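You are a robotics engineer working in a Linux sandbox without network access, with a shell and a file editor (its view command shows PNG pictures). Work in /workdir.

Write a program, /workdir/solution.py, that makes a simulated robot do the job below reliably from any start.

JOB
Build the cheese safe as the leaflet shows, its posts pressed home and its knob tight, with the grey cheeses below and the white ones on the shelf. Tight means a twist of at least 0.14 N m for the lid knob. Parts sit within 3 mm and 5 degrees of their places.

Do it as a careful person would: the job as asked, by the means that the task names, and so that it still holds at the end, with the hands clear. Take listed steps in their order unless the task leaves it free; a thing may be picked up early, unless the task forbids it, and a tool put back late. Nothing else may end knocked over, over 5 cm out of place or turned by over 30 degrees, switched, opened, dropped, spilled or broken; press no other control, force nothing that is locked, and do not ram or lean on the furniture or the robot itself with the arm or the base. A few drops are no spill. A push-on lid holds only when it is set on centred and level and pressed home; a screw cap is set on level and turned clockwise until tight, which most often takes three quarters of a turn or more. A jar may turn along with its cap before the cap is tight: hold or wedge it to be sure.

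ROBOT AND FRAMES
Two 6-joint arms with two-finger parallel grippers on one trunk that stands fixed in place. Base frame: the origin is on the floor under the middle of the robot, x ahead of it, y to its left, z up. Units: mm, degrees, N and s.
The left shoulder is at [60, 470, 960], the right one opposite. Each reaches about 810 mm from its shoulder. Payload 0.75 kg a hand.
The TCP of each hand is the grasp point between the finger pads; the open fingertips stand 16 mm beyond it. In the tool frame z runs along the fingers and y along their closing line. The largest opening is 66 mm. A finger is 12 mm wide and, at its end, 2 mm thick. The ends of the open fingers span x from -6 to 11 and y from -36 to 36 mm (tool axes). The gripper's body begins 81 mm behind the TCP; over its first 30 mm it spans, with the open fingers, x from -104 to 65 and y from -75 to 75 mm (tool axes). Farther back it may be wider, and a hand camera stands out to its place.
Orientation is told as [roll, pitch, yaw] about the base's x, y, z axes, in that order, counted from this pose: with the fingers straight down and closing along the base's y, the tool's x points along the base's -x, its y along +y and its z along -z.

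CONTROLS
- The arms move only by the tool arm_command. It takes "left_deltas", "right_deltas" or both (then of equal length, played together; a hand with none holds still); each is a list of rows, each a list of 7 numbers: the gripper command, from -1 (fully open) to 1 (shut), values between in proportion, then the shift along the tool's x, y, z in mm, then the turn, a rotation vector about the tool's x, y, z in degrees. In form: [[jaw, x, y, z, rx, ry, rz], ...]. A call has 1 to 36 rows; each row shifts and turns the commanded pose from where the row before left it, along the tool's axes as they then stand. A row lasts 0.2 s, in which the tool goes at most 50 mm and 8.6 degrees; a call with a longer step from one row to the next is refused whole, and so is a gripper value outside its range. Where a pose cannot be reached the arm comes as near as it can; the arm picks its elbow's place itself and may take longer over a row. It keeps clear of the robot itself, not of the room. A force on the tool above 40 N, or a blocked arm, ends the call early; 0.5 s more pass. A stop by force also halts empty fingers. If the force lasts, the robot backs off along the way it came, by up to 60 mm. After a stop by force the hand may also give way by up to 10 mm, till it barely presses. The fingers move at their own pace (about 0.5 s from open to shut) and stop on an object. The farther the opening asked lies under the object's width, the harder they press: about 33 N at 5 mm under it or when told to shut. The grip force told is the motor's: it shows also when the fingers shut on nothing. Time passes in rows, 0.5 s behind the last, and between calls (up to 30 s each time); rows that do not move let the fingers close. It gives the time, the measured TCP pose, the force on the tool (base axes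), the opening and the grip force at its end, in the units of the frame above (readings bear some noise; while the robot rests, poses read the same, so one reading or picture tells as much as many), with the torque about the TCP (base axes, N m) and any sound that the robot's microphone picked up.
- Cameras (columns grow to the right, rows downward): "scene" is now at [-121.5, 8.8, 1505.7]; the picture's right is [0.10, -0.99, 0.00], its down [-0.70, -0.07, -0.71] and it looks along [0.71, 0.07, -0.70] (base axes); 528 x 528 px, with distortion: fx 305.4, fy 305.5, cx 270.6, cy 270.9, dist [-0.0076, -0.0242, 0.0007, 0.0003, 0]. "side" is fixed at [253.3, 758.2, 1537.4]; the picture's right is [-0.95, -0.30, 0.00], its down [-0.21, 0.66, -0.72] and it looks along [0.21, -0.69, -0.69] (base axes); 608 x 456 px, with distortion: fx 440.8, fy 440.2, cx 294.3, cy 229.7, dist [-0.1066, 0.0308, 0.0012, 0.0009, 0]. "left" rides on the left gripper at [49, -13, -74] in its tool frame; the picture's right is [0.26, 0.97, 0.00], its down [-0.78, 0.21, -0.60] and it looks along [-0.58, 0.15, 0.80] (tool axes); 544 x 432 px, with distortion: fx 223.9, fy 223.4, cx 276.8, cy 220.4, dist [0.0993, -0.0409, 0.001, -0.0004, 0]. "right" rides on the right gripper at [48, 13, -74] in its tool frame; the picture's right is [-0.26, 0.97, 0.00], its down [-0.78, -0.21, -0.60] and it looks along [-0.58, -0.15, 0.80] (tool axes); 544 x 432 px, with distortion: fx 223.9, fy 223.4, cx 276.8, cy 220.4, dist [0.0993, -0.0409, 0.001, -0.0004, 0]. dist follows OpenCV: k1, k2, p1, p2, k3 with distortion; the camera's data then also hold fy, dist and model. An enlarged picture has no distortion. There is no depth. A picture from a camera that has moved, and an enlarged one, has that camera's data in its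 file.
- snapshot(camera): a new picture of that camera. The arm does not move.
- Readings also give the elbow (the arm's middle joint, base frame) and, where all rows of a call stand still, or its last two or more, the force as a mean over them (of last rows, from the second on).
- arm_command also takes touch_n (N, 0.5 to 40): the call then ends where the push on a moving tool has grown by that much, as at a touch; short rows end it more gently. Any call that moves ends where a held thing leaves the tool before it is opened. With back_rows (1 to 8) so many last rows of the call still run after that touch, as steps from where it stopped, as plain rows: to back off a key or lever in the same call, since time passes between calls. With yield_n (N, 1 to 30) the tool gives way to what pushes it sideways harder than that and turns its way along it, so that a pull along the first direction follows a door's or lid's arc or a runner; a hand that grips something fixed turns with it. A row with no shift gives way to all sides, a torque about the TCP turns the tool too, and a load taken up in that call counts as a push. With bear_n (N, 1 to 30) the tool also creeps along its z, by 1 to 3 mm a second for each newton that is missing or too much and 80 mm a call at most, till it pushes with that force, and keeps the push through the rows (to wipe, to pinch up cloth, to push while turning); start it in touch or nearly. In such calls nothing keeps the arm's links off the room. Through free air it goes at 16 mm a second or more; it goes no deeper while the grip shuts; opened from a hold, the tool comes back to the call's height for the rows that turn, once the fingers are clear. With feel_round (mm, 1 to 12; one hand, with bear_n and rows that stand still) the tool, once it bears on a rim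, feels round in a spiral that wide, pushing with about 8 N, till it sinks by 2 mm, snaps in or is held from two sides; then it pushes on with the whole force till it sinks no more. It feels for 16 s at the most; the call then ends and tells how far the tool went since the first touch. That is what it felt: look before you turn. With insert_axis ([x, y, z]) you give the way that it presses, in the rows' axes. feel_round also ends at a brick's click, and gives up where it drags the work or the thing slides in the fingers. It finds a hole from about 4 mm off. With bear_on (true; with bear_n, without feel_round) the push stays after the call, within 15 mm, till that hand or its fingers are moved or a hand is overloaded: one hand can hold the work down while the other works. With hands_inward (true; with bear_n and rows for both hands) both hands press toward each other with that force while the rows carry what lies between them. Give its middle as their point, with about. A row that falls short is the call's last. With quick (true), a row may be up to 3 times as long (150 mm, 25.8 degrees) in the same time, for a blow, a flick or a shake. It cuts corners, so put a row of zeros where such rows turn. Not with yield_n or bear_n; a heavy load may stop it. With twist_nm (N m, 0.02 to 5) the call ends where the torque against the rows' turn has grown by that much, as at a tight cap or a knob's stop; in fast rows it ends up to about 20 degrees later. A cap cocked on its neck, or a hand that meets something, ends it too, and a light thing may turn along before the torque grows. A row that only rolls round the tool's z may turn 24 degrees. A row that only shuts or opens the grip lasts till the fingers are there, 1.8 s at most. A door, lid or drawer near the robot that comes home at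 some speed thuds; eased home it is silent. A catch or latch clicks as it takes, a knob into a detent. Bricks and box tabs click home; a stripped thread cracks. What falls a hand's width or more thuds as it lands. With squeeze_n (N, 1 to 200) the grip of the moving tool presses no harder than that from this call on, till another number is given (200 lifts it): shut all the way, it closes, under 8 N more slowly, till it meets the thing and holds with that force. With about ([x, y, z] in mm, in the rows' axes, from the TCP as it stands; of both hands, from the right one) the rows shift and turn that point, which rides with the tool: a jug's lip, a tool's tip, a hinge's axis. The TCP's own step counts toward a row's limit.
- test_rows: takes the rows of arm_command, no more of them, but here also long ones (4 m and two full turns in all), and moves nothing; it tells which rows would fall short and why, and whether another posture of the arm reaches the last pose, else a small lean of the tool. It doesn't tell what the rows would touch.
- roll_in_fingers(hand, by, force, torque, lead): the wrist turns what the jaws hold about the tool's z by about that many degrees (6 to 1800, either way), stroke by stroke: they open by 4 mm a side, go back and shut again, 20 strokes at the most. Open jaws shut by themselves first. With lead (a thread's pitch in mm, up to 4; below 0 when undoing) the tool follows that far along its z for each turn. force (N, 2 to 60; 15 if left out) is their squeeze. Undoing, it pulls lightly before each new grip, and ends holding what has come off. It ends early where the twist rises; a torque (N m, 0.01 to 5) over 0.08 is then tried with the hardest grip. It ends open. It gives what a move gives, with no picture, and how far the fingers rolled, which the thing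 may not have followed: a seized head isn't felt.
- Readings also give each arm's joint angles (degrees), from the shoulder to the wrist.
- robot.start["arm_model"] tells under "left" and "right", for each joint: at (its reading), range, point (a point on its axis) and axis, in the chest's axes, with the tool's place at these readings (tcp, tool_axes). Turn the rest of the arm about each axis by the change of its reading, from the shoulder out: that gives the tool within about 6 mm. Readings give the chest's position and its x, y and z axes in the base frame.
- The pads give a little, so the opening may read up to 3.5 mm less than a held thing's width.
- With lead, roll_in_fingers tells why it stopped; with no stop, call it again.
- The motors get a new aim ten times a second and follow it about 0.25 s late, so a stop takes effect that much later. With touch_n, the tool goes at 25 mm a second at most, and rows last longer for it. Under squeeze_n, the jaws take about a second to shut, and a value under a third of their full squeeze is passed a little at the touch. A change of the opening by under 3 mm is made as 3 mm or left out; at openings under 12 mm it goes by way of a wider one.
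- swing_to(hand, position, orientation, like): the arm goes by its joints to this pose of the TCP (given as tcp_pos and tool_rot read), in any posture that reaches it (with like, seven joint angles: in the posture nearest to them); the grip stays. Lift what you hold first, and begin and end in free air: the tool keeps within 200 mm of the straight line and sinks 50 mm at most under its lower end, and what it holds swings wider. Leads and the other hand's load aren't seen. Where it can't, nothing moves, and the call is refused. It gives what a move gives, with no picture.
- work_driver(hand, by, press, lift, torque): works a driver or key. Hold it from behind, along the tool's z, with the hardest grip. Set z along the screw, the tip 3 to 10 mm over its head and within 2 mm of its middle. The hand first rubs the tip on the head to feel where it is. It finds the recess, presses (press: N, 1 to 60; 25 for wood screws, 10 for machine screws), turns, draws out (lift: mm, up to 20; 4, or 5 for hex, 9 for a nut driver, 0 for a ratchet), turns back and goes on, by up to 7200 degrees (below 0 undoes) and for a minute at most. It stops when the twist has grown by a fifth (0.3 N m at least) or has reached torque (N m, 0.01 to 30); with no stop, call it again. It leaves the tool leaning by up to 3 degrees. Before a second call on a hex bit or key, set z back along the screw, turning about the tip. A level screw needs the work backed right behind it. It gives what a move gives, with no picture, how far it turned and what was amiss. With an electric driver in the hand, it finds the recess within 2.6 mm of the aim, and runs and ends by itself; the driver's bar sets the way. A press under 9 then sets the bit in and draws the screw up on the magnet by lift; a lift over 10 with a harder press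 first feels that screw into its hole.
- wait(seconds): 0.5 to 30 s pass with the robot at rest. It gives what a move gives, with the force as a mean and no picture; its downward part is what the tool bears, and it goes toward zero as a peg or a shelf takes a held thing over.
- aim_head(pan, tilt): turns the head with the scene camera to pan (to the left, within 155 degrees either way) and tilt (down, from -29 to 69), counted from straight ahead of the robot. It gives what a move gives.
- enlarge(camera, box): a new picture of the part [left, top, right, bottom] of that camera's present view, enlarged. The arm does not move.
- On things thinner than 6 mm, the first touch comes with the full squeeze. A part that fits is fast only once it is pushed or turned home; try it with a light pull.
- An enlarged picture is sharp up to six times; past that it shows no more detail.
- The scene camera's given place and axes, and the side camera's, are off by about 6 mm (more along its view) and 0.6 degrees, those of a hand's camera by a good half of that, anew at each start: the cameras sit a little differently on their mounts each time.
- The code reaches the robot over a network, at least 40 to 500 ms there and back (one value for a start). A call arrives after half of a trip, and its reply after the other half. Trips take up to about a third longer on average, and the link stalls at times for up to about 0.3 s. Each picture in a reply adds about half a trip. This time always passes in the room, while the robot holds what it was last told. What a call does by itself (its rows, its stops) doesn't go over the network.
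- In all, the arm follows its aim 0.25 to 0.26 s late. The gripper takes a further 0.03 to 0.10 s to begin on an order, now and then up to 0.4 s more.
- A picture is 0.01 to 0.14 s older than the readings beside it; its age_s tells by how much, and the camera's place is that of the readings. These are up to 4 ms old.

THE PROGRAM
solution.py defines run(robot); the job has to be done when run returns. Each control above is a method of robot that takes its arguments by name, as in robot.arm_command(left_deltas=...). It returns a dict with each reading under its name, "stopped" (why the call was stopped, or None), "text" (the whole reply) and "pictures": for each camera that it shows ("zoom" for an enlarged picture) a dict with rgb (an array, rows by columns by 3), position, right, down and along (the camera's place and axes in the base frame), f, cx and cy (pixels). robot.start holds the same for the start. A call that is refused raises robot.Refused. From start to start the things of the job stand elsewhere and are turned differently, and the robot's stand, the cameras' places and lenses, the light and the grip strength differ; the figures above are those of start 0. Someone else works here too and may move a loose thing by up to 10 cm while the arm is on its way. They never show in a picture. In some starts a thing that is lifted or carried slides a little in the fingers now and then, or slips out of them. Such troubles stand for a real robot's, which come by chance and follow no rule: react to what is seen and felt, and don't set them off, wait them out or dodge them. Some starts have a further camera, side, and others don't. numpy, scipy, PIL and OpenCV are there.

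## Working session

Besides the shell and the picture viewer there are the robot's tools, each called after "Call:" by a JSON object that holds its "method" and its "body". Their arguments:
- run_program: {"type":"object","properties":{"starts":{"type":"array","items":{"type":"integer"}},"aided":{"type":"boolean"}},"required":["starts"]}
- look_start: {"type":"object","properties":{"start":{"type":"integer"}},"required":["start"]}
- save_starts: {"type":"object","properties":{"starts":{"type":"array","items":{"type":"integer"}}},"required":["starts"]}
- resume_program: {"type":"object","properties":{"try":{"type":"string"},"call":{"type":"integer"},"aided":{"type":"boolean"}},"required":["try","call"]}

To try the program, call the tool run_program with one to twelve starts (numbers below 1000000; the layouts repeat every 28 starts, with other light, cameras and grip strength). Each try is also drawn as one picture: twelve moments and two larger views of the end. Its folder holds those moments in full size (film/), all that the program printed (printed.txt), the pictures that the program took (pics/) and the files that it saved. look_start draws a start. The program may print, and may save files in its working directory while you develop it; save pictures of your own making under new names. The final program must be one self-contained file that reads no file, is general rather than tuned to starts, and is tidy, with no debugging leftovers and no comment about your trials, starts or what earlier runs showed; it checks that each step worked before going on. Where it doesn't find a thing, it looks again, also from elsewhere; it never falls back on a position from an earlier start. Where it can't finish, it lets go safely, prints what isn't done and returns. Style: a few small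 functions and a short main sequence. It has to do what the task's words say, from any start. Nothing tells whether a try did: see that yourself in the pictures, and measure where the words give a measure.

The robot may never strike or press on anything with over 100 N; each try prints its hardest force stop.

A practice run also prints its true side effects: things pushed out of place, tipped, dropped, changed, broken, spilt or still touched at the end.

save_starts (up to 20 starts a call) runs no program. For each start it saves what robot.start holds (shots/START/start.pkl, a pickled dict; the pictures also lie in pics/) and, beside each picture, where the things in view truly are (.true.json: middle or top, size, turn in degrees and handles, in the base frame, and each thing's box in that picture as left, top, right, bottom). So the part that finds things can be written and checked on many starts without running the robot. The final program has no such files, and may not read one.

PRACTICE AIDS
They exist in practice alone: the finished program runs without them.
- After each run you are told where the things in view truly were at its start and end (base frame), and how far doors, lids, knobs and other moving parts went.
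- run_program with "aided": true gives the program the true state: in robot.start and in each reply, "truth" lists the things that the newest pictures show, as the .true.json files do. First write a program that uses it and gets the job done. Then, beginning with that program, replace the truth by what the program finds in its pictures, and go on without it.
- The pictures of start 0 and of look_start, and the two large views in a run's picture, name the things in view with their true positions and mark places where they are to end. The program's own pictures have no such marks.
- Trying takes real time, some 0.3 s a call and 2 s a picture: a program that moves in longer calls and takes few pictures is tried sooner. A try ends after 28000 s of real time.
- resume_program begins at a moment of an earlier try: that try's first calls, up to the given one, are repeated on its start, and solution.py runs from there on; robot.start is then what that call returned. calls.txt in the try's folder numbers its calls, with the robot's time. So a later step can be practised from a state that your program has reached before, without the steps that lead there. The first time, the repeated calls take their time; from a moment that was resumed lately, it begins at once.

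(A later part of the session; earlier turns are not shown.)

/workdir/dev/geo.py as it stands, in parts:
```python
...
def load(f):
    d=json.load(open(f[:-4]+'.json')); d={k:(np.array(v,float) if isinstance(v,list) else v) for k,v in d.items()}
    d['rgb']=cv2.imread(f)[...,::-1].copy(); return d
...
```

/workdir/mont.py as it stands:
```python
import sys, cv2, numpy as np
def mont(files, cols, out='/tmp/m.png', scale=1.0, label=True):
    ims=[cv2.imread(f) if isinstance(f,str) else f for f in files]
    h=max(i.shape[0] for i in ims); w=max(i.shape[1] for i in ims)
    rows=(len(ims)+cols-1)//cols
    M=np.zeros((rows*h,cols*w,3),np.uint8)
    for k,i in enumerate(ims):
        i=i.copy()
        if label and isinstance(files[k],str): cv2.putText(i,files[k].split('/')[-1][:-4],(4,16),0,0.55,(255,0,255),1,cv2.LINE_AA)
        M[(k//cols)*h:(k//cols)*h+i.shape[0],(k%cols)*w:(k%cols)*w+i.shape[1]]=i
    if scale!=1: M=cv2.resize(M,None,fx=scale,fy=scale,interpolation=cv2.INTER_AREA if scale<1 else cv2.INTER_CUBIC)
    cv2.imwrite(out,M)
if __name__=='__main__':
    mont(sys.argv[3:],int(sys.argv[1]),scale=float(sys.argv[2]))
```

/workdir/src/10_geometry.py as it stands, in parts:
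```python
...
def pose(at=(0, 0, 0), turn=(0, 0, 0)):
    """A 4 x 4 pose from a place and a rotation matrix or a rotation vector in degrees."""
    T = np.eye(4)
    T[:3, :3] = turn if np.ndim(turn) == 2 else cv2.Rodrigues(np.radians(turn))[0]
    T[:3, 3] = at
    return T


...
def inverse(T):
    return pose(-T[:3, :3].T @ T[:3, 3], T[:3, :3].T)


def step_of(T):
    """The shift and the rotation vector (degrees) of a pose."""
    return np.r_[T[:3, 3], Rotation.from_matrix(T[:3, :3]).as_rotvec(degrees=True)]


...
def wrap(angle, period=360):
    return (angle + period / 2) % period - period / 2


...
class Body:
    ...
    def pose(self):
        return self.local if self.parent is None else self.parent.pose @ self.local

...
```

Call:
{"method": "run_program", "body": {"starts": [0,1,2,3,6,22], "aided": true}}

```text
start 0: the program ran to its end; ended at 163 s after 160 calls; force stops 0; side effects: none; picture: runs/008_start0/film.png
truly, at the start (base frame, mm): cheese safe base middle [560.0, 80.0, 805.0], turned -90.0 degrees; end panel middle [596.0, 300.0, 848.0], turned -90.0 degrees; long panel middle [665.0, 330.0, 848.0], turned -90.0 degrees; end panel middle [596.0, -140.0, 848.0], turned -90.0 degrees; long panel middle [665.0, -170.0, 848.0], turned -90.0 degrees; slatted shelf middle [475.0, 445.0, 805.0], turned 0.0 degrees; grey goat cheese middle [538.0, 254.0, 800.0], turned -178.0 degrees; grey goat cheese middle [422.0, 335.0, 800.0], turned -90.0 degrees; white goat cheese middle [414.0, 222.0, 800.0], turned 175.0 degrees; white goat cheese middle [510.0, 335.0, 800.0], turned -90.0 degrees; cheese safe lid middle [454.0, -175.0, 797.0], turned -95.0 degrees; corner post middle [405.0, 170.0, 857.0], turned 180.0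 degrees; corner post middle [405.0, 110.0, 857.0], turned 180.0 degrees; corner post middle [405.0, 50.0, 857.0], turned 180.0 degrees; corner post middle [405.0, -10.0, 857.0], turned 180.0 degrees; lid knob middle [597.0, -270.0, 802.0], turned 153.0 degrees
truly, at the end (base frame, mm): cheese safe base middle [560.0, 80.0, 805.0], turned -90.0 degrees; end panel middle [596.0, 300.0, 848.0], turned -90.0 degrees; long panel middle [665.0, 330.0, 848.0], turned -90.0 degrees; end panel middle [596.0, -140.0, 848.0], turned -90.0 degrees; long panel middle [665.0, -170.0, 848.0], turned -90.0 degrees; slatted shelf middle [475.0, 445.0, 805.0], turned 0.0 degrees; grey goat cheese middle [538.0, 254.0, 800.0], turned -178.0 degrees; grey goat cheese middle [422.0, 335.0, 800.0], turned -90.0 degrees; white goat cheese middle [414.0, 222.0, 800.0], turned 175.0 degrees; white goat cheese middle [510.0, 335.0, 800.0], turned -90.0 degrees; cheese safe lid middle [454.0, -175.0, 797.0], turned -95.0 degrees; corner post middle [405.0, 170.0, 857.0], turned 180.0 degrees; corner post middle [405.0, 110.0, 857.0], turned 180.0 degrees; corner post middle [405.0, 50.0, 857.0], turned 180.0 degrees; corner post middle [405.0, -10.0, 857.0], turned 180.0 degrees; lid knob middle [597.0, -270.0, 802.0], turned 153.0 degrees
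56.1, -28.6, 49.6, -138.9] F [ 0.5 -0.1  0.4] T [-0.06, 0.04, 0.03] op 23.1 0.0 None
go right t 143.5 p [ 533.3  -23.  1006. ] err [ -0.4  -0.  -10.7] [-0.7  0.9 -0.4] q [49.6, 36.4, 0.0, 57.1, -27.8, 49.3, -142.1] F [0.3 0.  0.9] T [-0.06, 0.01, -0.01] op 23.1 0.0 None
go right t 144.7 p [530.8 -23.8 998.3] err [ -5.3   2.2 -13.6] [-1.   0.9  0.3] q [49.5, 37.2, 0.0, 56.2, -25.9, 51.2, -143.1] F [-2.  -3.   0.1] T [0.05, -0.03, -0.04] op 23.1 0.2 None
go right t 145.9 p [534.8 -29.1 990.2] err [ -0.7   1.1 -26.4] [-1.7  1.8 -0.2] q [46.9, 36.3, 0.0, 58.5, -18.0, 47.7, -148.9] F [1.8 2.9 0.3] T [-0.03, 0.05, -0.05] op 23.1 0.0 None
go right t 147.0 p [537.  -33.4 989.4] err [ -1.9   2.5 -26.6] [-1.8  1.8 -0. ] q [46.3, 35.4, 0.0, 60.3, -17.4, 46.0, -152.1] F [ 4.   3.  -0.2] T [-0.06, 0.03, 0.01] op 23.1 0.0 None
go right t 149.1 p [ 566.2 -123.   993.3] err [ -1.7  -0.8 -24.5] [-1.5  2.1 -0.3] q [36.8, 35.1, 0.0, 55.3, -8.3, 62.1, -163.8] F [-0.4 -0.7 -0.3] T [0.01, -0.01, -0.01] op 10.1 0.1 None
go right t 151.1 p [ 492.3 -123.9 1017.4] err [  1.1   0.4 -19. ] [-1.4  1.6 -0.1] q [47.6, 15.1, 0.0, 91.4, -43.4, 38.7, -120.5] F [2.7 2.4 0.3] T [-0.01, 0.04, 0.0] op 65.9 0.0 None
go right t 152.3 p [ 493.1 -128.3 1022.2] err [ -0.6  -4.8 -14.3] [-1.1  1.2 -0.5] q [47.8, 15.1, 0.0, 90.5, -44.1, 41.1, -119.7] F [-1.1 -0.8 -0.8] T [0.04, 0.02, 0.0] op 65.9 0.0 None
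go right t 153.5 p [ 487.8 -118.5 1015.4] err [  2.   -2.3 -18.9] [-1.6  1.5 -0.4] q [48.6, 15.0, 0.0, 92.8, -47.1, 37.4, -116.4] F [3.1 2.3 0.5] T [-0.01, 0.04, -0.01] op 65.9 0.0 None
go right t 154.8 p [ 486.3 -114.1 1013.4] err [ -2.6   3.6 -17.9] [-1.8  1.3  0.2] q [48.4, 14.7, 0.0, 94.1, -47.3, 34.2, -115.2] F [ 1.8  2.6 -0.5] T [-0.02, 0.04, -0.05] op 65.9 0.1 None
go right t 155.9 p [ 482.1 -116.5 1014.2] err [ -0.4  -2.7 -23.9] [-1.9  2.1 -0.5] q [48.4, 14.1, 0.0, 93.8, -43.9, 35.7, -118.6] F [-0.2 -0.4 -1.9] T [0.02, 0.0, 0.03] op 65.9 0.1 None
go right t 157.9 p [ 430.2  -43.  1023.4] err [ -0.8  -3.8 -12. ] [-1.   1.  -0.4] q [56.8, 21.7, 0.0, 75.2, -27.7, 55.1, -132.3] F [-1.4 -2.9 -1.1] T [0.02, -0.03, -0.01] op 50.0 0.0 None
go right t 161.0 p [ 420.8 -326.8 1110.3] err [ 0.8  3.2 -9.7] [-0.7  1.3 -0.1] q [28.8, -10.7, 0.0, 97.0, -15.0, 69.1, -149.1] F [2.5 0.8 0.3] T [0.04, -0.03, 0.0] op 50.0 0.0 None
go right t 162.9 p [ 300.2 -418.1 1146.6] err [ 0.2  1.9 -3.4] [-0.3  0.5 -0. ] q [20.4, -37.6, 0.0, 110.8, -10.3, 79.0, -160.3] F [1.3 1.  1.8] T [0.01, -0.03, -0.03] op 50.0 0.1 None

start 1: the program ran to its end; ended at 171 s after 160 calls; force stops 0; side effects: none; picture: runs/008_start1/film.png
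truly, at the start (base frame, mm): cheese safe base middle [560.0, 130.0, 805.0], turned -90.0 degrees; end panel middle [596.0, 350.0, 848.0], turned -90.0 degrees; long panel middle [665.0, 380.0, 848.0], turned -90.0 degrees; end panel middle [596.0, -90.0, 848.0], turned -90.0 degrees; long panel middle [665.0, -120.0, 848.0], turned -90.0 degrees; slatted shelf middle [475.0, 495.0, 805.0], turned 0.0 degrees; grey goat cheese middle [510.0, 300.0, 800.0], turned -90.0 degrees; grey goat cheese middle [387.0, 379.0, 800.0], turned 71.0 degrees; white goat cheese middle [411.0, 282.0, 800.0], turned -90.0 degrees; white goat cheese middle [510.0, 385.0, 800.0], turned -90.0 degrees; cheese safe lid middle [468.0, -165.0, 797.0], turned -90.0 degrees; corner post middle [405.0, 220.0, 857.0], turned 180.0 degrees; corner post middle [405.0, 160.0, 857.0], turned 180.0 degrees; corner post middle [405.0, 100.0, 857.0], turned 180.0 degrees; corner post middle [405.0, 40.0, 857.0], turned 180.0 degrees; lid knob middle [620.0, -292.0, 802.0], turned 72.0 degrees
truly, at the end (base frame, mm): cheese safe base middle [560.0, 130.0, 805.0], turned -90.0 degrees; end panel middle [596.0, 350.0, 848.0], turned -90.0 degrees; long panel middle [665.0, 380.0, 848.0], turned -90.0 degrees; end panel middle [596.0, -90.0, 848.0], turned -90.0 degrees; long panel middle [665.0, -120.0, 848.0], turned -90.0 degrees; slatted shelf middle [475.0, 495.0, 805.0], turned 0.0 degrees; grey goat cheese middle [510.0, 300.0, 800.0], turned -90.0 degrees; grey goat cheese middle [387.0, 379.0, 800.0], turned 71.0 degrees; white goat cheese middle [411.0, 282.0, 800.0], turned -90.0 degrees; white goat cheese middle [510.0, 385.0, 800.0], turned -90.0 degrees; cheese safe lid middle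 [468.0, -165.0, 797.0], turned -90.0 degrees; corner post middle [405.0, 220.0, 857.0], turned 180.0 degrees; corner post middle [405.0, 160.0, 857.0], turned 180.0 degrees; corner post middle [405.0, 100.0, 857.0], turned 180.0 degrees; corner post middle [405.0, 40.0, 857.0], turned 180.0 degrees; lid knob middle [620.0, -292.0, 802.0], turned 72.0 degrees
6, -22.4, 53.2, -141.7] F [2.9 3.  0.8] T [-0.03, 0.01, -0.04] op 22.7 0.0 None
go right t 152.3 p [ 525.7 -109.   995.5] err [ -2.1   2.7 -21.8] [-1.6  1.9  0.1] q [43.5, 25.9, 0.0, 73.5, -22.9, 49.2, -140.5] F [2.6 2.2 0.6] T [-0.03, 0.06, 0.02] op 22.7 0.1 None
go right t 153.5 p [ 529.7 -107.9  997.4] err [ -3.6   0.9 -20.4] [-1.6  1.6  0.4] q [43.1, 25.9, 0.0, 73.5, -22.2, 47.8, -139.7] F [-0.9  0.3 -0.6] T [-0.05, 0.04, 0.02] op 22.7 0.0 None
go right t 154.8 p [ 528.3 -114.4 1001.5] err [ -2.1   3.3 -21.5] [-1.2  1.8  0.1] q [42.6, 24.2, 0.0, 75.9, -22.5, 46.2, -140.7] F [ 2.3  3.  -0.2] T [0.0, 0.05, -0.05] op 22.7 0.1 None
go right t 156.0 p [ 525.7 -112.  1004.9] err [ -1.7   2.6 -20.3] [-1.5  1.8 -0.2] q [42.4, 23.2, 0.0, 77.0, -21.0, 44.4, -141.7] F [3.1 3.5 0.2] T [-0.04, 0.04, -0.05] op 22.7 0.1 None
go right t 157.7 p [ 500.8 -107.8  997.4] err [  0.6   1.6 -19.7] [-1.4  1.5  0.1] q [49.7, 21.7, 0.0, 84.9, -46.2, 44.8, -112.9] F [ 2.5  2.9 -0.3] T [0.04, 0.03, 0.02] op 9.8 0.1 None
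go right t 159.6 p [ 531.6  -49.8 1014.7] err [ -0.7  -4.1 -15.4] [-0.8  1.3 -0.6] q [51.8, 32.2, 0.0, 66.7, -47.5, 48.4, -114.9] F [-2.4 -2.7  0.2] T [0.05, -0.03, 0.0] op 66.1 0.0 None
go right t 160.9 p [ 534.7  -38.8 1023.9] err [ -0.4  -3.3 -14.8] [-1.2  1.1 -0.5] q [52.2, 34.5, 0.0, 61.0, -45.3, 51.2, -119.1] F [-2.8 -3.4 -0.1] T [0.0, -0.04, 0.03] op 66.1 0.1 None
go right t 162.1 p [ 528.1  -40.8 1012.5] err [  2.6  -0.2 -24.8] [-2.1  1.6 -0.2] q [52.2, 33.4, 0.0, 64.2, -44.3, 49.7, -118.9] F [ 3.   4.2 -0.2] T [-0.06, 0.02, 0.01] op 66.1 0.0 None
go right t 163.4 p [ 526.2  -40.1 1011.9] err [  2.8  -1.5 -24.2] [-1.5  1.6 -0.5] q [52.2, 32.8, 0.0, 65.4, -44.3, 48.4, -121.0] F [ 3.2  2.8 -0.4] T [0.01, 0.0, -0.04] op 66.1 0.0 None
go right t 164.6 p [ 526.7  -38.9 1025.5] err [  1.   -3.2 -16.4] [-1.2  1.4 -0.5] q [52.4, 32.9, 0.0, 63.1, -44.0, 50.5, -122.5] F [-1.3 -2.1 -0.5] T [0.05, 0.03, 0.02] op 66.1 0.1 None
go right t 166.5 p [ 557.8  -95.  1044.2] err [ -0.5  -2.2 -12.6] [-1.   1.1 -0.3] q [42.8, 33.9, 0.0, 51.0, -20.6, 63.2, -146.2] F [-4.5 -3.5 -1.4] T [0.05, 0.0, 0.0] op 50.1 0.1 None
go right t 169.5 p [ 422.5 -327.5 1111. ] err [ 2.5  2.5 -9. ] [-0.4  1.1  0.1] q [28.3, -10.7, 0.0, 96.9, -14.5, 68.7, -149.6] F [1.3 1.5 1.7] T [0.01, -0.03, -0.05] op 50.1 0.0 None
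go right t 171.4 p [ 300.7 -416.9 1146.9] err [ 0.7  3.1 -3.1] [ 0.   0.7 -0.1] q [20.5, -37.4, 0.0, 110.6, -10.1, 79.1, -160.0] F [0.3 0.4 0.3] T [0.04, -0.05, 0.0] op 50.1 0.1 None

start 2: the program ran to its end; ended at 184 s after 160 calls; force stops 0; side effects: none; picture: runs/008_start2/film.png
truly, at the start (base frame, mm): cheese safe base middle [560.0, 30.0, 805.0], turned -90.0 degrees; end panel middle [596.0, 250.0, 848.0], turned -90.0 degrees; long panel middle [665.0, 280.0, 848.0], turned -90.0 degrees; end panel middle [596.0, -190.0, 848.0], turned -90.0 degrees; long panel middle [665.0, -220.0, 848.0], turned -90.0 degrees; slatted shelf middle [475.0, 395.0, 805.0], turned 0.0 degrees; grey goat cheese middle [499.0, 204.0, 800.0], turned -131.0 degrees; grey goat cheese middle [422.0, 285.0, 800.0], turned -90.0 degrees; white goat cheese middle [422.0, 200.0, 800.0], turned -90.0 degrees; white goat cheese middle [510.0, 285.0, 800.0], turned -90.0 degrees; cheese safe lid middle [468.0, -265.0, 797.0], turned -90.0 degrees; corner post middle [405.0, 120.0, 857.0], turned -180.0 degrees; corner post middle [405.0, 60.0, 857.0], turned -180.0 degrees; corner post middle [405.0, 0.0, 857.0], turned -180.0 degrees; corner post middle [405.0, -60.0, 857.0], turned -180.0 degrees; lid knob middle [600.0, -395.0, 802.0], turned 153.0 degrees
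truly, at the end (base frame, mm): cheese safe base middle [560.0, 30.0, 805.0], turned -90.0 degrees; end panel middle [596.0, 250.0, 848.0], turned -90.0 degrees; long panel middle [665.0, 280.0, 848.0], turned -90.0 degrees; end panel middle [596.0, -190.0, 848.0], turned -90.0 degrees; long panel middle [665.0, -220.0, 848.0], turned -90.0 degrees; slatted shelf middle [475.0, 395.0, 805.0], turned 0.0 degrees; grey goat cheese middle [499.0, 204.0, 800.0], turned -131.0 degrees; grey goat cheese middle [422.0, 285.0, 800.0], turned -90.0 degrees; white goat cheese middle [422.0, 200.0, 800.0], turned -90.0 degrees; white goat cheese middle [510.0, 285.0, 800.0], turned -90.0 degrees; cheese safe lid middle [468.0, -265.0, 797.0], turned -90.0 degrees; corner post middle [405.0, 120.0, 857.0], turned -180.0 degrees; corner post middle [405.0, 60.0, 857.0], turned -180.0 degrees; corner post middle [405.0, 0.0, 857.0], turned -180.0 degrees; corner post middle [405.0, -60.0, 857.0], turned -180.0 degrees; lid knob middle [600.0, -395.0, 802.0], turned 153.0 degrees
0.0, 67.2, -26.0, 68.8, -125.9] F [-2.7 -3.3 -0.9] T [0.01, -0.01, 0.03] op 22.9 0.0 None
go right t 162.5 p [ 502.7 -137.7 1026. ] err [ -3.3   1.9 -12.1] [-1.   1.2  0.3] q [44.5, 27.4, 0.0, 61.9, -22.4, 73.8, -128.3] F [-3.4 -3.4 -2.2] T [0.02, -0.05, -0.03] op 22.9 0.0 None
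go right t 163.7 p [ 502.3 -137.1 1012. ] err [  1.8  -0.3 -20. ] [-1.5  1.6 -0.1] q [44.9, 27.2, 0.0, 65.2, -24.0, 70.8, -125.8] F [3.9 3.8 1. ] T [-0.04, 0.05, 0.0] op 22.9 0.1 None
go right t 165.2 p [ 499.1 -142.1 1015.7] err [  0.2  -3.8 -11.5] [-1.   1.5  0.1] q [45.2, 27.2, 0.0, 64.4, -24.9, 73.4, -124.3] F [-2.2 -3.  -1.3] T [0.0, 0.0, 0.02] op 22.9 0.0 None
go right t 166.5 p [ 493.2 -141.8  996.7] err [  2.5  -1.5 -18.8] [-1.   1.7 -0.5] q [45.8, 26.2, 0.0, 69.8, -25.9, 69.1, -124.8] F [3.3 2.6 0.2] T [0.01, 0.0, -0.05] op 22.9 0.1 None
go right t 168.9 p [ 528.1  -56.7 1021.6] err [  0.8  -3.5 -13.9] [-1.   1.2 -0.6] q [47.2, 29.0, 0.0, 66.7, -25.9, 46.0, -142.5] F [-3.1 -2.8  0.1] T [0.04, -0.04, 0.02] op 9.9 0.2 None
go right t 171.0 p [ 487.5    0.4 1036.7] err [ -0.3  -1.4 -14.6] [-1.3  1.2  0.1] q [58.3, 32.0, 0.0, 64.5, -50.0, 49.6, -114.4] F [-2.1 -3.   0. ] T [0.01, 0.02, 0.02] op 66.0 0.1 None
go right t 172.5 p [ 488.7    6.5 1043.3] err [ 3.1 -1.8 -7.3] [-0.7  0.9 -0.1] q [59.3, 32.4, 0.0, 65.1, -56.6, 48.6, -108.5] F [1.2 0.9 1.7] T [-0.07, 0.03, -0.01] op 66.0 0.0 None
go right t 173.7 p [ 486.7    2.7 1040.8] err [  2.8  -3.9 -17.3] [-1.   1.3 -0.5] q [59.3, 32.4, 0.0, 64.7, -54.9, 50.3, -113.6] F [-1.4 -3.3 -1. ] T [0.04, 0.0, 0.01] op 66.0 0.1 None
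go right t 175.2 p [ 481.2    4.5 1038.6] err [  5.4  -0.7 -24.8] [-2.2  1.5 -0.5] q [59.6, 31.0, 0.0, 67.8, -56.3, 47.6, -111.5] F [ 2.7  4.  -0.3] T [-0.02, 0.05, -0.01] op 66.0 0.0 None
go right t 176.4 p [ 476.9   -1.9 1041.5] err [  5.1  -0.2 -26.1] [-1.9  1.7 -0.4] q [59.7, 30.1, 0.0, 68.0, -54.6, 49.7, -113.9] F [2.  3.6 0.1] T [0.03, -0.03, -0.05] op 66.0 0.0 None
go right t 178.4 p [ 443.2  -32.1 1021.2] err [  1.3   1.3 -22. ] [-1.8  1.2 -0.1] q [59.8, 27.5, 0.0, 68.7, -39.4, 61.0, -116.1] F [2.5 4.4 0.3] T [0.0, -0.04, 0.01] op 49.9 0.0 None
go right t 181.7 p [ 422.  -327.  1110.6] err [ 2.   3.  -9.4] [-0.5  0.8  0. ] q [28.7, -10.8, 0.0, 97.2, -15.0, 68.4, -149.1] F [1.3 0.6 1.1] T [0.04, -0.05, 0.0] op 49.9 0.2 None
go right t 183.7 p [ 301.8 -418.5 1147.5] err [ 1.8  1.5 -2.5] [-0.1  0.4  0.1] q [19.8, -37.4, 0.0, 110.6, -9.9, 78.8, -160.8] F [1.5 0.6 1.3] T [0.01, -0.07, -0.04] op 49.9 0.2 None

start 3: the program ran to its end; ended at 215 s after 160 calls; force stops 0; side effects: none; picture: runs/008_start3/film.png
truly, at the start (base frame, mm): cheese safe base middle [560.0, 30.0, 805.0], turned -90.0 degrees; end panel middle [596.0, 250.0, 848.0], turned -90.0 degrees; long panel middle [665.0, 280.0, 848.0], turned -90.0 degrees; end panel middle [596.0, -190.0, 848.0], turned -90.0 degrees; long panel middle [665.0, -220.0, 848.0], turned -90.0 degrees; slatted shelf middle [475.0, 395.0, 805.0], turned 0.0 degrees; grey goat cheese middle [510.0, 200.0, 800.0], turned -90.0 degrees; grey goat cheese middle [422.0, 302.0, 800.0], turned -94.0 degrees; white goat cheese middle [418.0, 236.0, 800.0], turned -176.0 degrees; white goat cheese middle [510.0, 285.0, 800.0], turned -90.0 degrees; cheese safe lid middle [461.0, -328.0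, 797.0], turned -87.0 degrees; corner post middle [405.0, 120.0, 857.0], turned 180.0 degrees; corner post middle [405.0, 60.0, 857.0], turned 180.0 degrees; corner post middle [405.0, 0.0, 857.0], turned 180.0 degrees; corner post middle [405.0, -60.0, 857.0], turned 180.0 degrees; lid knob middle [605.0, -345.0, 802.0], turned 180.0 degrees
truly, at the end (base frame, mm): cheese safe base middle [560.0, 30.0, 805.0], turned -90.0 degrees; end panel middle [596.0, 250.0, 848.0], turned -90.0 degrees; long panel middle [665.0, 280.0, 848.0], turned -90.0 degrees; end panel middle [596.0, -190.0, 848.0], turned -90.0 degrees; long panel middle [665.0, -220.0, 848.0], turned -90.0 degrees; slatted shelf middle [475.0, 395.0, 805.0], turned 0.0 degrees; grey goat cheese middle [510.0, 200.0, 800.0], turned -90.0 degrees; grey goat cheese middle [422.0, 302.0, 800.0], turned -94.0 degrees; white goat cheese middle [418.0, 236.0, 800.0], turned -176.0 degrees; white goat cheese middle [510.0, 285.0, 800.0], turned -90.0 degrees; cheese safe lid middle [461.0, -328.0, 797.0], turned -87.0 degrees; corner post middle [405.0, 120.0, 857.0], turned 180.0 degrees; corner post middle [405.0, 60.0, 857.0], turned 180.0 degrees; corner post middle [405.0, 0.0, 857.0], turned 180.0 degrees; corner post middle [405.0, -60.0, 857.0], turned 180.0 degrees; lid knob middle [605.0, -345.0, 802.0], turned 180.0 degrees
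, 95.2, -58.2, 54.6, -93.4] F [ 1.5  0.2 -0.6] T [-0.02, 0.05, 0.03] op 22.9 0.1 None
go right t 189.1 p [ 458.2 -149.9 1023.8] err [-0.8 -1.3 -5.2] [-0.3  0.5 -0.2] q [54.7, 13.1, 0.0, 96.1, -59.3, 54.6, -91.6] F [ 0.  -1.   0.3] T [0.0, 0.04, -0.01] op 22.9 0.0 None
go right t 190.5 p [ 460.8 -147.8 1014.9] err [-0.1 -2.2 -4.8] [-0.3  0.6 -0.2] q [55.3, 14.3, 0.0, 97.9, -65.0, 53.8, -83.8] F [0.1 0.7 1.8] T [-0.07, 0.03, -0.02] op 22.9 0.0 None
go right t 192.4 p [ 458.7 -144.4 1018. ] err [ -3.9  -0.3 -10.4] [-0.7  0.7  0.1] q [55.3, 14.9, 0.0, 94.5, -59.4, 56.0, -89.2] F [-2.4 -1.8  0.4] T [0.05, -0.02, -0.01] op 22.9 0.0 None
go right t 193.8 p [ 461.3 -141.7 1013.9] err [ -2.4   1.1 -14.7] [-1.2  1.3 -0.1] q [54.4, 14.9, 0.0, 94.5, -57.4, 53.7, -93.1] F [0.4 0.5 0.3] T [-0.02, -0.03, -0.06] op 22.9 0.0 None
go right t 197.1 p [ 432.1   -8.9 1002.6] err [ -3.1  -3.3 -12.5] [-1.2  0.9 -0. ] q [55.3, 21.7, 0.0, 82.3, -22.1, 34.8, -149.3] F [-1.6 -2.8 -0.4] T [-0.03, 0.0, -0.07] op 9.9 0.0 None
go right t 200.2 p [ 519.7 -152.1 1021.5] err [  1.4   1.6 -18.1] [-1.4  1.4  0.3] q [44.3, 14.2, 0.0, 96.5, -60.4, 32.4, -105.3] F [ 2.9  1.8 -0.1] T [0.0, 0.01, 0.0] op 65.8 0.2 None
go right t 202.1 p [ 522.5 -152.8 1017. ] err [  0.5   1.2 -14.3] [-1.2  1.   0.3] q [43.6, 14.1, 0.0, 98.7, -66.9, 29.0, -98.7] F [1.6 2.3 0.4] T [-0.04, -0.04, -0.03] op 65.8 0.0 None
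go right t 203.6 p [ 527.8 -152.8 1025.6] err [ -3.2  -0.4 -12. ] [-1.   1.3  0.4] q [43.6, 14.4, 0.0, 97.1, -67.0, 30.3, -98.3] F [-2.5 -1.  -0.2] T [0.04, -0.03, 0.01] op 65.8 0.1 None
go right t 205.5 p [ 538.8 -151.2 1026.1] err [ -3.   -0.5 -11.8] [-0.7  1.3  0.5] q [43.2, 16.5, 0.0, 93.7, -64.6, 31.9, -101.7] F [-2.  -1.1 -0.5] T [0.04, -0.04, 0.0] op 65.8 0.1 None
go right t 206.9 p [ 538.3 -152.9 1026.7] err [ -1.8  -2.5 -11.9] [-0.8  1.1 -0.3] q [43.2, 16.9, 0.0, 91.5, -58.0, 34.7, -109.9] F [-2.  -1.6  0.7] T [0.02, 0.01, 0.01] op 65.8 0.1 None
go right t 209.6 p [ 459.4 -179.9 1022.7] err [ -0.    2.3 -15.1] [-1.2  1.2  0.3] q [40.3, 7.1, 0.0, 94.4, -14.5, 48.1, -154.5] F [2.6 2.  0.3] T [0.0, -0.01, 0.01] op 49.9 0.2 None
go right t 212.3 p [ 421.1 -327.5 1109.7] err [  1.1   2.5 -10.3] [-0.4  1.4  0.3] q [28.4, -10.8, 0.0, 97.1, -14.4, 68.8, -149.8] F [ 0.9  1.2 -0.6] T [0.02, -0.04, 0.01] op 49.9 0.1 None
go right t 214.5 p [ 301.3 -418.8 1146.3] err [ 1.3  1.2 -3.7] [-0.   0.7  0.3] q [19.4, -37.4, 0.0, 110.7, -9.4, 78.9, -161.3] F [1.1 1.1 0.5] T [0.03, -0.03, -0.01] op 49.9 0.1 None

start 6: the program ran to its end; ended at 178 s after 160 calls; force stops 0; side effects: none; picture: runs/008_start6/film.png
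truly, at the start (base frame, mm): cheese safe base middle [560.0, -20.0, 805.0], turned -90.0 degrees; end panel middle [596.0, 200.0, 848.0], turned -90.0 degrees; long panel middle [665.0, 230.0, 848.0], turned -90.0 degrees; end panel middle [596.0, -240.0, 848.0], turned -90.0 degrees; long panel middle [665.0, -270.0, 848.0], turned -90.0 degrees; slatted shelf middle [475.0, 345.0, 805.0], turned 0.0 degrees; grey goat cheese middle [510.0, 150.0, 800.0], turned -90.0 degrees; grey goat cheese middle [443.0, 237.0, 800.0], turned -90.0 degrees; white goat cheese middle [412.0, 133.0, 800.0], turned 126.0 degrees; white goat cheese middle [510.0, 235.0, 800.0], turned -90.0 degrees; cheese safe lid middle [459.0, -396.0, 797.0], turned -100.0 degrees; corner post middle [405.0, 70.0, 857.0], turned 180.0 degrees; corner post middle [405.0, 10.0, 857.0], turned 180.0 degrees; corner post middle [405.0, -50.0, 857.0], turned 180.0 degrees; corner post middle [405.0, -110.0, 857.0], turned 180.0 degrees; lid knob middle [595.0, -448.0, 802.0], turned 90.0 degrees
truly, at the end (base frame, mm): cheese safe base middle [560.0, -20.0, 805.0], turned -90.0 degrees; end panel middle [596.0, 200.0, 848.0], turned -90.0 degrees; long panel middle [665.0, 230.0, 848.0], turned -90.0 degrees; end panel middle [596.0, -240.0, 848.0], turned -90.0 degrees; long panel middle [665.0, -270.0, 848.0], turned -90.0 degrees; slatted shelf middle [475.0, 345.0, 805.0], turned 0.0 degrees; grey goat cheese middle [510.0, 150.0, 800.0], turned -90.0 degrees; grey goat cheese middle [443.0, 237.0, 800.0], turned -90.0 degrees; white goat cheese middle [412.0, 133.0, 800.0], turned 126.0 degrees; white goat cheese middle [510.0, 235.0, 800.0], turned -90.0 degrees; cheese safe lid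 middle [459.0, -396.0, 797.0], turned -100.0 degrees; corner post middle [405.0, 70.0, 857.0], turned 180.0 degrees; corner post middle [405.0, 10.0, 857.0], turned 180.0 degrees; corner post middle [405.0, -50.0, 857.0], turned 180.0 degrees; corner post middle [405.0, -110.0, 857.0], turned 180.0 degrees; lid knob middle [595.0, -448.0, 802.0], turned 90.0 degrees
 -43.6, 45.4, -116.7] F [-1.5 -3.3 -0.5] T [0.02, -0.02, 0.0] op 22.7 0.1 None
go right t 156.6 p [ 448.   -87.  1025.8] err [  0.2  -1.8 -23.1] [-1.9  1.5 -0.2] q [55.3, 15.8, 0.0, 87.7, -43.2, 47.8, -117.9] F [-0.2  1.3 -0.7] T [0.05, -0.06, -0.02] op 22.7 0.0 None
go right t 157.8 p [ 445.2  -87.8 1028.4] err [  0.9  -1.5 -21.3] [-2.1  1.4 -0.2] q [55.4, 15.3, 0.0, 87.7, -42.2, 48.3, -117.9] F [ 1.1  1.1 -0.4] T [0.03, 0.04, 0.05] op 22.7 0.1 None
go right t 159.2 p [ 447.5  -84.6 1034.7] err [ -3.   -0.8 -17.8] [-1.7  1.4 -0.1] q [54.9, 15.3, 0.0, 86.4, -40.0, 48.0, -119.4] F [-1.  -1.4 -1.4] T [0.0, 0.02, -0.06] op 22.7 0.1 None
go right t 160.4 p [ 444.8  -85.  1043.4] err [ -1.4  -3.1 -11.5] [-1.3  1.1 -0.3] q [55.8, 15.3, 0.0, 84.8, -40.8, 51.1, -117.0] F [-1.1 -2.4 -0.3] T [-0.01, 0.03, 0.03] op 22.7 0.1 None
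go right t 162.6 p [ 474.2  -62.4 1011.2] err [ -2.6  -0.3 -11.9] [-1.1  1.1  0. ] q [49.6, 35.0, 0.0, 50.6, -15.2, 77.1, -140.5] F [-1.8 -3.2 -0.8] T [0.05, -0.01, -0.03] op 9.4 0.1 None
go right t 165.4 p [ 527.4 -254.5  997.3] err [ -0.4   1.1 -16. ] [-1.1  1.8  0.3] q [35.3, 13.1, 0.0, 94.9, -40.2, 47.2, -115.6] F [2.5 1.2 0. ] T [-0.07, 0.06, 0.04] op 65.9 0.1 None
go right t 166.7 p [ 527.9 -262.4  991.7] err [ -0.7   1.5 -15. ] [-1.1  1.8  0.1] q [34.3, 12.8, 0.0, 96.5, -40.3, 45.6, -113.2] F [2.4 1.4 0.2] T [0.02, 0.02, 0.01] op 65.9 0.2 None
go right t 167.9 p [ 526.4 -265.3  985.9] err [  0.5  -1.8 -15.1] [-1.   2.  -0.2] q [34.4, 12.5, 0.0, 98.6, -43.0, 43.9, -110.7] F [2.9 1.7 0.2] T [0.01, 0.04, 0.02] op 65.9 0.2 None
go right t 169.3 p [ 520.  -266.7  984.6] err [ -1.3   1.3 -15.1] [-1.1  1.9  0.3] q [34.1, 10.5, 0.0, 101.9, -43.4, 40.5, -108.3] F [3.2 1.4 0.4] T [-0.06, 0.02, 0.02] op 65.9 0.1 None
go right t 170.6 p [ 523.3 -266.3  988.3] err [ -1.    1.7 -14.2] [-0.7  1.5 -0. ] q [33.1, 9.6, 0.0, 102.9, -43.0, 37.1, -108.2] F [2.2 2.3 0.8] T [-0.02, -0.01, -0.02] op 65.9 0.1 None
go right t 172.9 p [ 529.2 -151.5 1034.2] err [ -1.   -1.7 -10.6] [-0.7  1.2 -0.5] q [39.4, 29.2, 0.0, 56.5, -15.4, 74.4, -142.7] F [-2.8 -3.2 -1.6] T [0.02, 0.0, -0.02] op 49.9 0.1 None
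go right t 175.5 p [ 421.8 -326.9 1111.6] err [ 1.8  3.1 -8.4] [-0.5  1.2  0.1] q [28.6, -10.7, 0.0, 96.7, -14.7, 69.0, -149.5] F [2.7 0.6 1.1] T [-0.01, -0.01, -0.02] op 49.9 0.0 None
go right t 177.6 p [ 301.1 -419.  1146.4] err [ 1.1  1.  -3.6] [-0.1  0.6  0.1] q [19.7, -37.6, 0.0, 110.9, -9.7, 78.8, -161.0] F [1.3 1.5 0.9] T [0.01, -0.02, -0.05] op 49.9 0.1 None

start 22: the program ran to its end; ended at 180 s after 160 calls; force stops 0; side effects: none; picture: runs/008_start22/film.png
truly, at the start (base frame, mm): cheese safe base middle [560.0, -70.0, 805.0], turned -90.0 degrees; end panel middle [596.0, 150.0, 848.0], turned -90.0 degrees; long panel middle [665.0, 180.0, 848.0], turned -90.0 degrees; end panel middle [596.0, -290.0, 848.0], turned -90.0 degrees; long panel middle [665.0, -320.0, 848.0], turned -90.0 degrees; slatted shelf middle [475.0, 295.0, 805.0], turned 0.0 degrees; grey goat cheese middle [510.0, 100.0, 800.0], turned -90.0 degrees; grey goat cheese middle [373.0, 168.0, 800.0], turned 168.0 degrees; white goat cheese middle [422.0, 100.0, 800.0], turned -90.0 degrees; white goat cheese middle [516.0, 205.0, 800.0], turned -84.0 degrees; cheese safe lid middle [431.0, -407.0, 797.0], turned 85.0 degrees; corner post middle [405.0, 20.0, 857.0], turned 180.0 degrees; corner post middle [405.0, -40.0, 857.0], turned 180.0 degrees; corner post middle [405.0, -100.0, 857.0], turned 180.0 degrees; corner post middle [405.0, -160.0, 857.0], turned 180.0 degrees; lid knob middle [571.0, -417.0, 802.0], turned -69.0 degrees
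truly, at the end (base frame, mm): cheese safe base middle [560.0, -70.0, 805.0], turned -90.0 degrees; end panel middle [596.0, 150.0, 848.0], turned -90.0 degrees; long panel middle [665.0, 180.0, 848.0], turned -90.0 degrees; end panel middle [596.0, -290.0, 848.0], turned -90.0 degrees; long panel middle [665.0, -320.0, 848.0], turned -90.0 degrees; slatted shelf middle [475.0, 295.0, 805.0], turned 0.0 degrees; grey goat cheese middle [510.0, 100.0, 800.0], turned -90.0 degrees; grey goat cheese middle [373.0, 168.0, 800.0], turned 168.0 degrees; white goat cheese middle [422.0, 100.0, 800.0], turned -90.0 degrees; white goat cheese middle [516.0, 205.0, 800.0], turned -84.0 degrees; cheese safe lid middle [431.0, -407.0, 797.0], turned 85.0 degrees; corner post middle [405.0, 20.0, 857.0], turned 180.0 degrees; corner post middle [405.0, -40.0, 857.0], turned 180.0 degrees; corner post middle [405.0, -100.0, 857.0], turned 180.0 degrees; corner post middle [405.0, -160.0, 857.0], turned 180.0 degrees; lid knob middle [571.0, -417.0, 802.0], turned -69.0 degrees
3, -45.9, 45.1, -116.9] F [-2.3 -2.2 -1. ] T [0.0, 0.08, -0.03] op 23.1 0.0 None
go right t 157.5 p [ 532.7 -137.9 1037.2] err [ -1.7  -2.2 -12.9] [-1.   1.2 -0. ] q [46.1, 20.5, 0.0, 80.9, -48.2, 47.7, -115.3] F [-2.7 -3.  -0.1] T [0.0, 0.01, 0.03] op 23.1 0.1 None
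go right t 158.8 p [ 531.8 -132.9 1038.5] err [ -1.4  -2.5 -12.7] [-1.5  1.1 -0.1] q [47.1, 22.2, 0.0, 77.9, -47.9, 51.3, -113.9] F [-2.  -3.  -0.9] T [-0.02, 0.0, 0.06] op 23.1 0.0 None
go right t 160.3 p [ 530.7 -125.  1037.1] err [ -0.6  -2.8 -13.4] [-0.6  1.  -0.4] q [47.5, 23.7, 0.0, 74.6, -44.9, 53.8, -115.2] F [-2.2 -1.8 -1. ] T [0.04, -0.04, 0.01] op 23.1 0.1 None
go right t 161.5 p [ 524.  -120.8 1050.8] err [ -0.9  -2.8 -13.1] [-1.   1.2 -0.6] q [47.7, 24.1, 0.0, 69.7, -39.4, 58.8, -122.4] F [-2.7 -2.8 -1.6] T [0.02, -0.01, -0.05] op 23.1 0.1 None
go right t 163.6 p [ 588.7 -148.9 1038.2] err [ -1.   -0.4 -12.8] [-1.   1.3 -0.4] q [34.9, 24.3, 0.0, 72.5, -18.3, 38.4, -155.6] F [-0.4  0.3 -0.4] T [-0.05, 0.06, -0.05] op 9.9 0.0 None
go right t 165.9 p [ 476.5 -158.1 1030.8] err [  1.8   0.4 -15.8] [-1.4  1.3  0.2] q [41.2, 9.5, 0.0, 91.6, -16.7, 43.7, -154.1] F [3.2 2.2 1.2] T [-0.02, -0.03, 0.05] op 66.0 0.0 None
go right t 167.4 p [ 477.1 -160.8 1024.2] err [ -1.8   2.7 -16.1] [-1.3  1.5  0.4] q [41.2, 9.3, 0.0, 93.6, -18.4, 41.4, -152.5] F [3.1 2.4 0.7] T [-0.01, 0.06, 0.01] op 66.0 0.0 None
go right t 168.7 p [ 477.1 -166.8 1022.3] err [ -0.1   3.3 -15.8] [-1.1  1.7 -0.2] q [40.5, 8.7, 0.0, 94.5, -17.8, 41.1, -153.3] F [2.3 2.7 0.3] T [0.03, -0.02, -0.02] op 66.0 0.1 None
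go right t 170.2 p [ 479.2 -168.1 1023.7] err [ -0.1  -2.5 -18.4] [-1.4  1.9  0. ] q [40.6, 8.7, 0.0, 94.5, -19.4, 41.0, -151.9] F [ 0.3 -0.3 -0.9] T [0.01, 0.01, 0.01] op 66.0 0.1 None
go right t 171.4 p [ 478.4 -176.4 1025.2] err [ -0.3   2.2 -15.7] [-1.3  1.6  0.4] q [40.6, 7.7, 0.0, 96.0, -22.1, 40.8, -149.8] F [ 0.9  1.2 -0.6] T [-0.01, 0.05, 0.03] op 66.0 0.1 None
go right t 174.1 p [ 513.6  -30.9 1014.9] err [ -0.9  -1.4 -14.5] [-1.2  1.2 -0.3] q [48.8, 36.2, 0.0, 51.9, -17.3, 60.4, -150.4] F [-4.2 -3.3 -2.3] T [0.02, -0.05, -0.04] op 50.0 0.0 None
go right t 177.4 p [ 422.5 -327.3 1110.8] err [ 2.5  2.7 -9.2] [-0.3  1.   0.1] q [28.4, -10.7, 0.0, 97.0, -14.6, 68.5, -149.5] F [2.2 1.1 0.9] T [0.03, -0.04, 0.0] op 50.0 0.0 None
go right t 179.4 p [ 301.5 -418.  1147. ] err [ 1.5  2.  -3. ] [-0.   0.4  0.1] q [19.8, -37.5, 0.0, 110.7, -9.7, 78.7, -160.9] F [0.3 2.  1.7] T [0.0, -0.03, -0.06] op 50.0 0.0 None
```

```bash
cd /workdir/runs; ls; ls 008*; du -sh .; df -h /workdir | tail -1
```

```text
003_start0
004_start0
005_start0
006_start0
007_start0
008_start0
008_start1
008_start2
008_start22
008_start3
008_start6
008_start0:
calls.txt
film
film.png
log.pkl
pics
printed.txt
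solution.py

008_start1:
calls.txt
film
film.png
log.pkl
pics
printed.txt
solution.py

008_start2:
calls.txt
film
film.png
log.pkl
pics
printed.txt
solution.py

008_start22:
calls.txt
film
film.png
log.pkl
pics
printed.txt
solution.py

008_start3:
calls.txt
film
film.png
log.pkl
pics
printed.txt
solution.py

008_start6:
calls.txt
film
film.png
log.pkl
pics
printed.txt
solution.py
264M	.
/dev/vda        252G  1.8G   80G   3% /
```

```bash
cd /workdir
cat > src/40_arm.py <<'E'
# ---------------------------------------------------------------- the arms

DOWN = np.diag([-1., 1, -1])
UPPER, CRANK, FOREARM, HAND = 305.9, 11.31, 300., 199.7
LIMITS = np.array([[-175, 175], [-104, 70], [2, 178], [-175, 175], [-105, 126], [-175, 175]])


def about(axis, degrees):
    return cv2.Rodrigues(np.radians(degrees) * np.eye(3)[axis])[0]


class Chain:
    """An arm's joints: waist, shoulder, elbow, forearm roll, wrist pitch, wrist roll."""

    def __init__(self, shoulder):
        self.shoulder, self.sign = np.array(shoulder, float), -np.sign(shoulder[1])

    def links(self, q):
        """The tool's pose, a point on each joint's axis, and the axes."""
        waist = about(2, self.sign * q[0])
        fore = waist @ about(1, q[1] + q[2])
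        elbow = self.shoulder + UPPER * (waist @ about(1, q[1] + CRANK))[:, 2]
        wrist = elbow + FOREARM * fore[:, 2]
        rolled = fore @ about(2, self.sign * q[3])
        tool = rolled @ about(1, q[4]) @ about(2, self.sign * q[5])
        axes = [(0, 0, self.sign), waist[:, 1], waist[:, 1], self.sign * fore[:, 2], rolled[:, 1], self.sign * tool[:, 2]]
        return pose(wrist + HAND * tool[:, 2], tool), np.array([self.shoulder] * 2 + [elbow] + [wrist] * 3), np.array(axes)

    def tool(self, q):
        return self.links(q)[0]

    def rates(self, q):
        """The tool's shift and turn (base axes) for a degree of each joint."""
        tool, points, axes = self.links(q)
        return np.vstack([np.radians(np.cross(axes, tool[:3, 3] - points)).T, axes.T])

    def joints(self, tool, like=None):
        """The joint angles for a tool pose (the wrist's posture nearest to like), or None out of reach."""
        x, y, z = tool[:3, 3] - HAND * tool[:3, 2] - self.shoulder
        far = np.sqrt(x * x + y * y + z * z)
        if far >= UPPER + FOREARM:
            return None
        bend = np.degrees(np.arccos((far ** 2 - UPPER ** 2 - FOREARM ** 2) / (2 * UPPER * FOREARM)))
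        lift = np.degrees(np.arccos(z / far) - np.arcsin(FOREARM * np.sin(np.radians(bend)) / far))
        waist = np.degrees(np.arctan2(y, x))
        R = (about(2, waist) @ about(1, lift + bend)).T @ tool[:3, :3]
        roll, pitch, twist = np.degrees([np.arctan2(R[1, 2], R[0, 2]), np.arccos(np.clip(R[2, 2], -1, 1)), np.arctan2(R[2, 1], -R[2, 0])])
        both = [np.r_[self.sign * waist, lift - CRANK, bend + CRANK, wrap(self.sign * roll + k), pitch * s, wrap(self.sign * twist + k)]
                for k, s in ((0, 1), (180, -1))]
        return both[0] if like is None else min(both, key=lambda q: np.abs(q - like).sum())


def read_pose(reading, side):
    return pose(reading[side + '_tcp_pos'], Rotation.from_euler('xyz', reading[side + '_tool_rot'], degrees=True).as_matrix() @ DOWN)

E
cat > /tmp/t.py <<'E'
exec(open('/workdir/dev/vis.py').read())
CH={'left':Chain((60,470,960)),'right':Chain((60,-470,960))}
import matplotlib
E
python3 /tmp/t.py; cat > /tmp/t.py <<'E'
exec(open('/workdir/dev/vis.py').read())
CH={'left':Chain((60,470,960)),'right':Chain((60,-470,960))}
for st in (0,1,2,3,6,22):
  D=pickle.load(open(f'runs/008_start{st}/log.pkl','rb'))
  for s in CH:
    c=CH[s];E=[];Q=[];QC=[];ee=[]
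    for l in D['log']:
        if l['side']!=s: continue
        q=np.delete(l['r'][s+'_joint angles'],2); T=read_pose(l['r'],s)
        ee.append(step_of(inverse(c.tool(q))@T))
        qm=c.joints(T,q); qc=c.joints(pose(l['cp'],l['cR']),q)
        if qc is None: qc=qm*np.nan
        Q.append(qm);QC.append(qc);E.append(qm-q)
    Q=np.array(Q);QC=np.array(QC)
    if st==0: print(np.mean(ee,0),np.std(ee,0),np.std(E,0))
    dq=np.diff(Q,axis=0);e=(Q-QC)[1:];Q1=Q[1:]
    out=[]
    for j in range(6):
        ok=(np.abs(dq[:,j])>.3)&np.isfinite(e[:,j])
        g=[]
        for q in Q1:
            T,pts,ax=c.links(q)
            ms=[(.8,(pts[1]+pts[2])/2,1),(.9,pts[2]*.4+pts[3]*.6,2),(.9,pts[3]+95*T[:3,2]-10*T[:3,0],5)]
            g.append(sum(np.cross(p-pts[j],[0,0,-9.81*m])@ax[j] for m,p,k in ms if k>=j)/1000)
        g=np.array(g)
        A=np.c_[np.sign(dq[:,j]),g if j else 0*g+1][ok];x=np.linalg.lstsq(A,e[ok,j],rcond=None)[0]
        out.append('%5.2f %5.2f (%.2f)'%(*x,np.std(A@x-e[ok,j])))
    print(st,s[0],' | '.join(out))
E
python3 /tmp/t.py
```

```text
[ 0.   -0.03 -0.29 -0.01 -0.05 -0.04] [0.34 0.33 0.32 0.04 0.06 0.05] [0.03 0.04 0.07 0.08 0.07 0.08]
0 l -0.18 -0.09 (0.11) | -0.77  0.10 (0.36) | -0.49  0.10 (0.43) | -0.02  0.50 (0.40) | -0.09  0.05 (0.26) | -0.15 -9.37 (0.34)
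[-0.02  0.23 -0.32 -0.01 -0.05  0.04] [0.38 0.23 0.31 0.05 0.06 0.05] [0.03 0.06 0.08 0.06 0.09 0.07]
0 r -0.24 -0.05 (0.08) | -0.68  0.08 (0.55) | -0.35  0.06 (0.44) | -0.05  0.29 (0.27) | -0.07  0.12 (0.20) | -0.22 -10.38 (0.22)
1 l -0.20  0.01 (0.17) | -0.45  0.06 (0.50) | -0.56  0.09 (0.40) | -0.03  0.32 (0.21) | -0.13  0.20 (0.22) | -0.21 -0.42 (0.29)
1 r -0.20 -0.08 (0.17) | -0.66  0.08 (0.59) | -0.43  0.07 (0.58) | -0.18  0.07 (0.28) | -0.08  0.46 (0.31) | -0.26  0.47 (0.27)
2 l -0.18 -0.02 (0.18) | -0.38  0.07 (0.45) | -0.29  0.06 (0.56) | -0.10  0.26 (0.22) | -0.03  0.48 (0.28) | -0.30  0.89 (0.25)
2 r -0.28 -0.07 (0.16) | -0.63  0.09 (0.51) | -0.37  0.07 (0.45) | -0.15  0.35 (0.37) | -0.06  0.30 (0.30) | -0.33  8.64 (0.35)
3 l -0.16 -0.02 (0.10) | -0.70  0.09 (0.33) | -0.43  0.07 (0.47) | -0.14  0.35 (0.30) | -0.04  0.56 (0.20) | -0.26 23.81 (0.22)
3 r -0.14 -0.07 (0.15) | -0.66  0.10 (0.37) | -0.44  0.04 (0.63) | -0.10  0.44 (0.33) | -0.13  0.60 (0.34) | -0.20 -10.30 (0.27)
6 l -0.20 -0.06 (0.16) | -0.70  0.08 (0.46) | -0.45  0.08 (0.40) | -0.16 -0.03 (0.31) | -0.06  0.33 (0.21) | -0.32  1.64 (0.33)
6 r -0.14 -0.07 (0.15) | -0.70  0.09 (0.41) | -0.41  0.07 (0.42) | -0.22  0.81 (0.40) | -0.16  0.31 (0.29) | -0.36  2.01 (0.35)
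22 l -0.17 -0.11 (0.12) | -0.74  0.08 (0.52) | -0.48  0.09 (0.33) | -0.07  0.60 (0.27) | -0.06  0.14 (0.26) | -0.24 -4.44 (0.22)
22 r -0.09 -0.01 (0.12) | -0.63  0.10 (0.41) | -0.41  0.06 (0.47) | -0.21  0.23 (0.26) | -0.12  0.45 (0.23) | -0.33  4.42 (0.30)Traceback (most recent call last):
  File "/tmp/t.py", line 3, in <module>
    import matplotlib
ModuleNotFoundError: No module named 'matplotlib'
```

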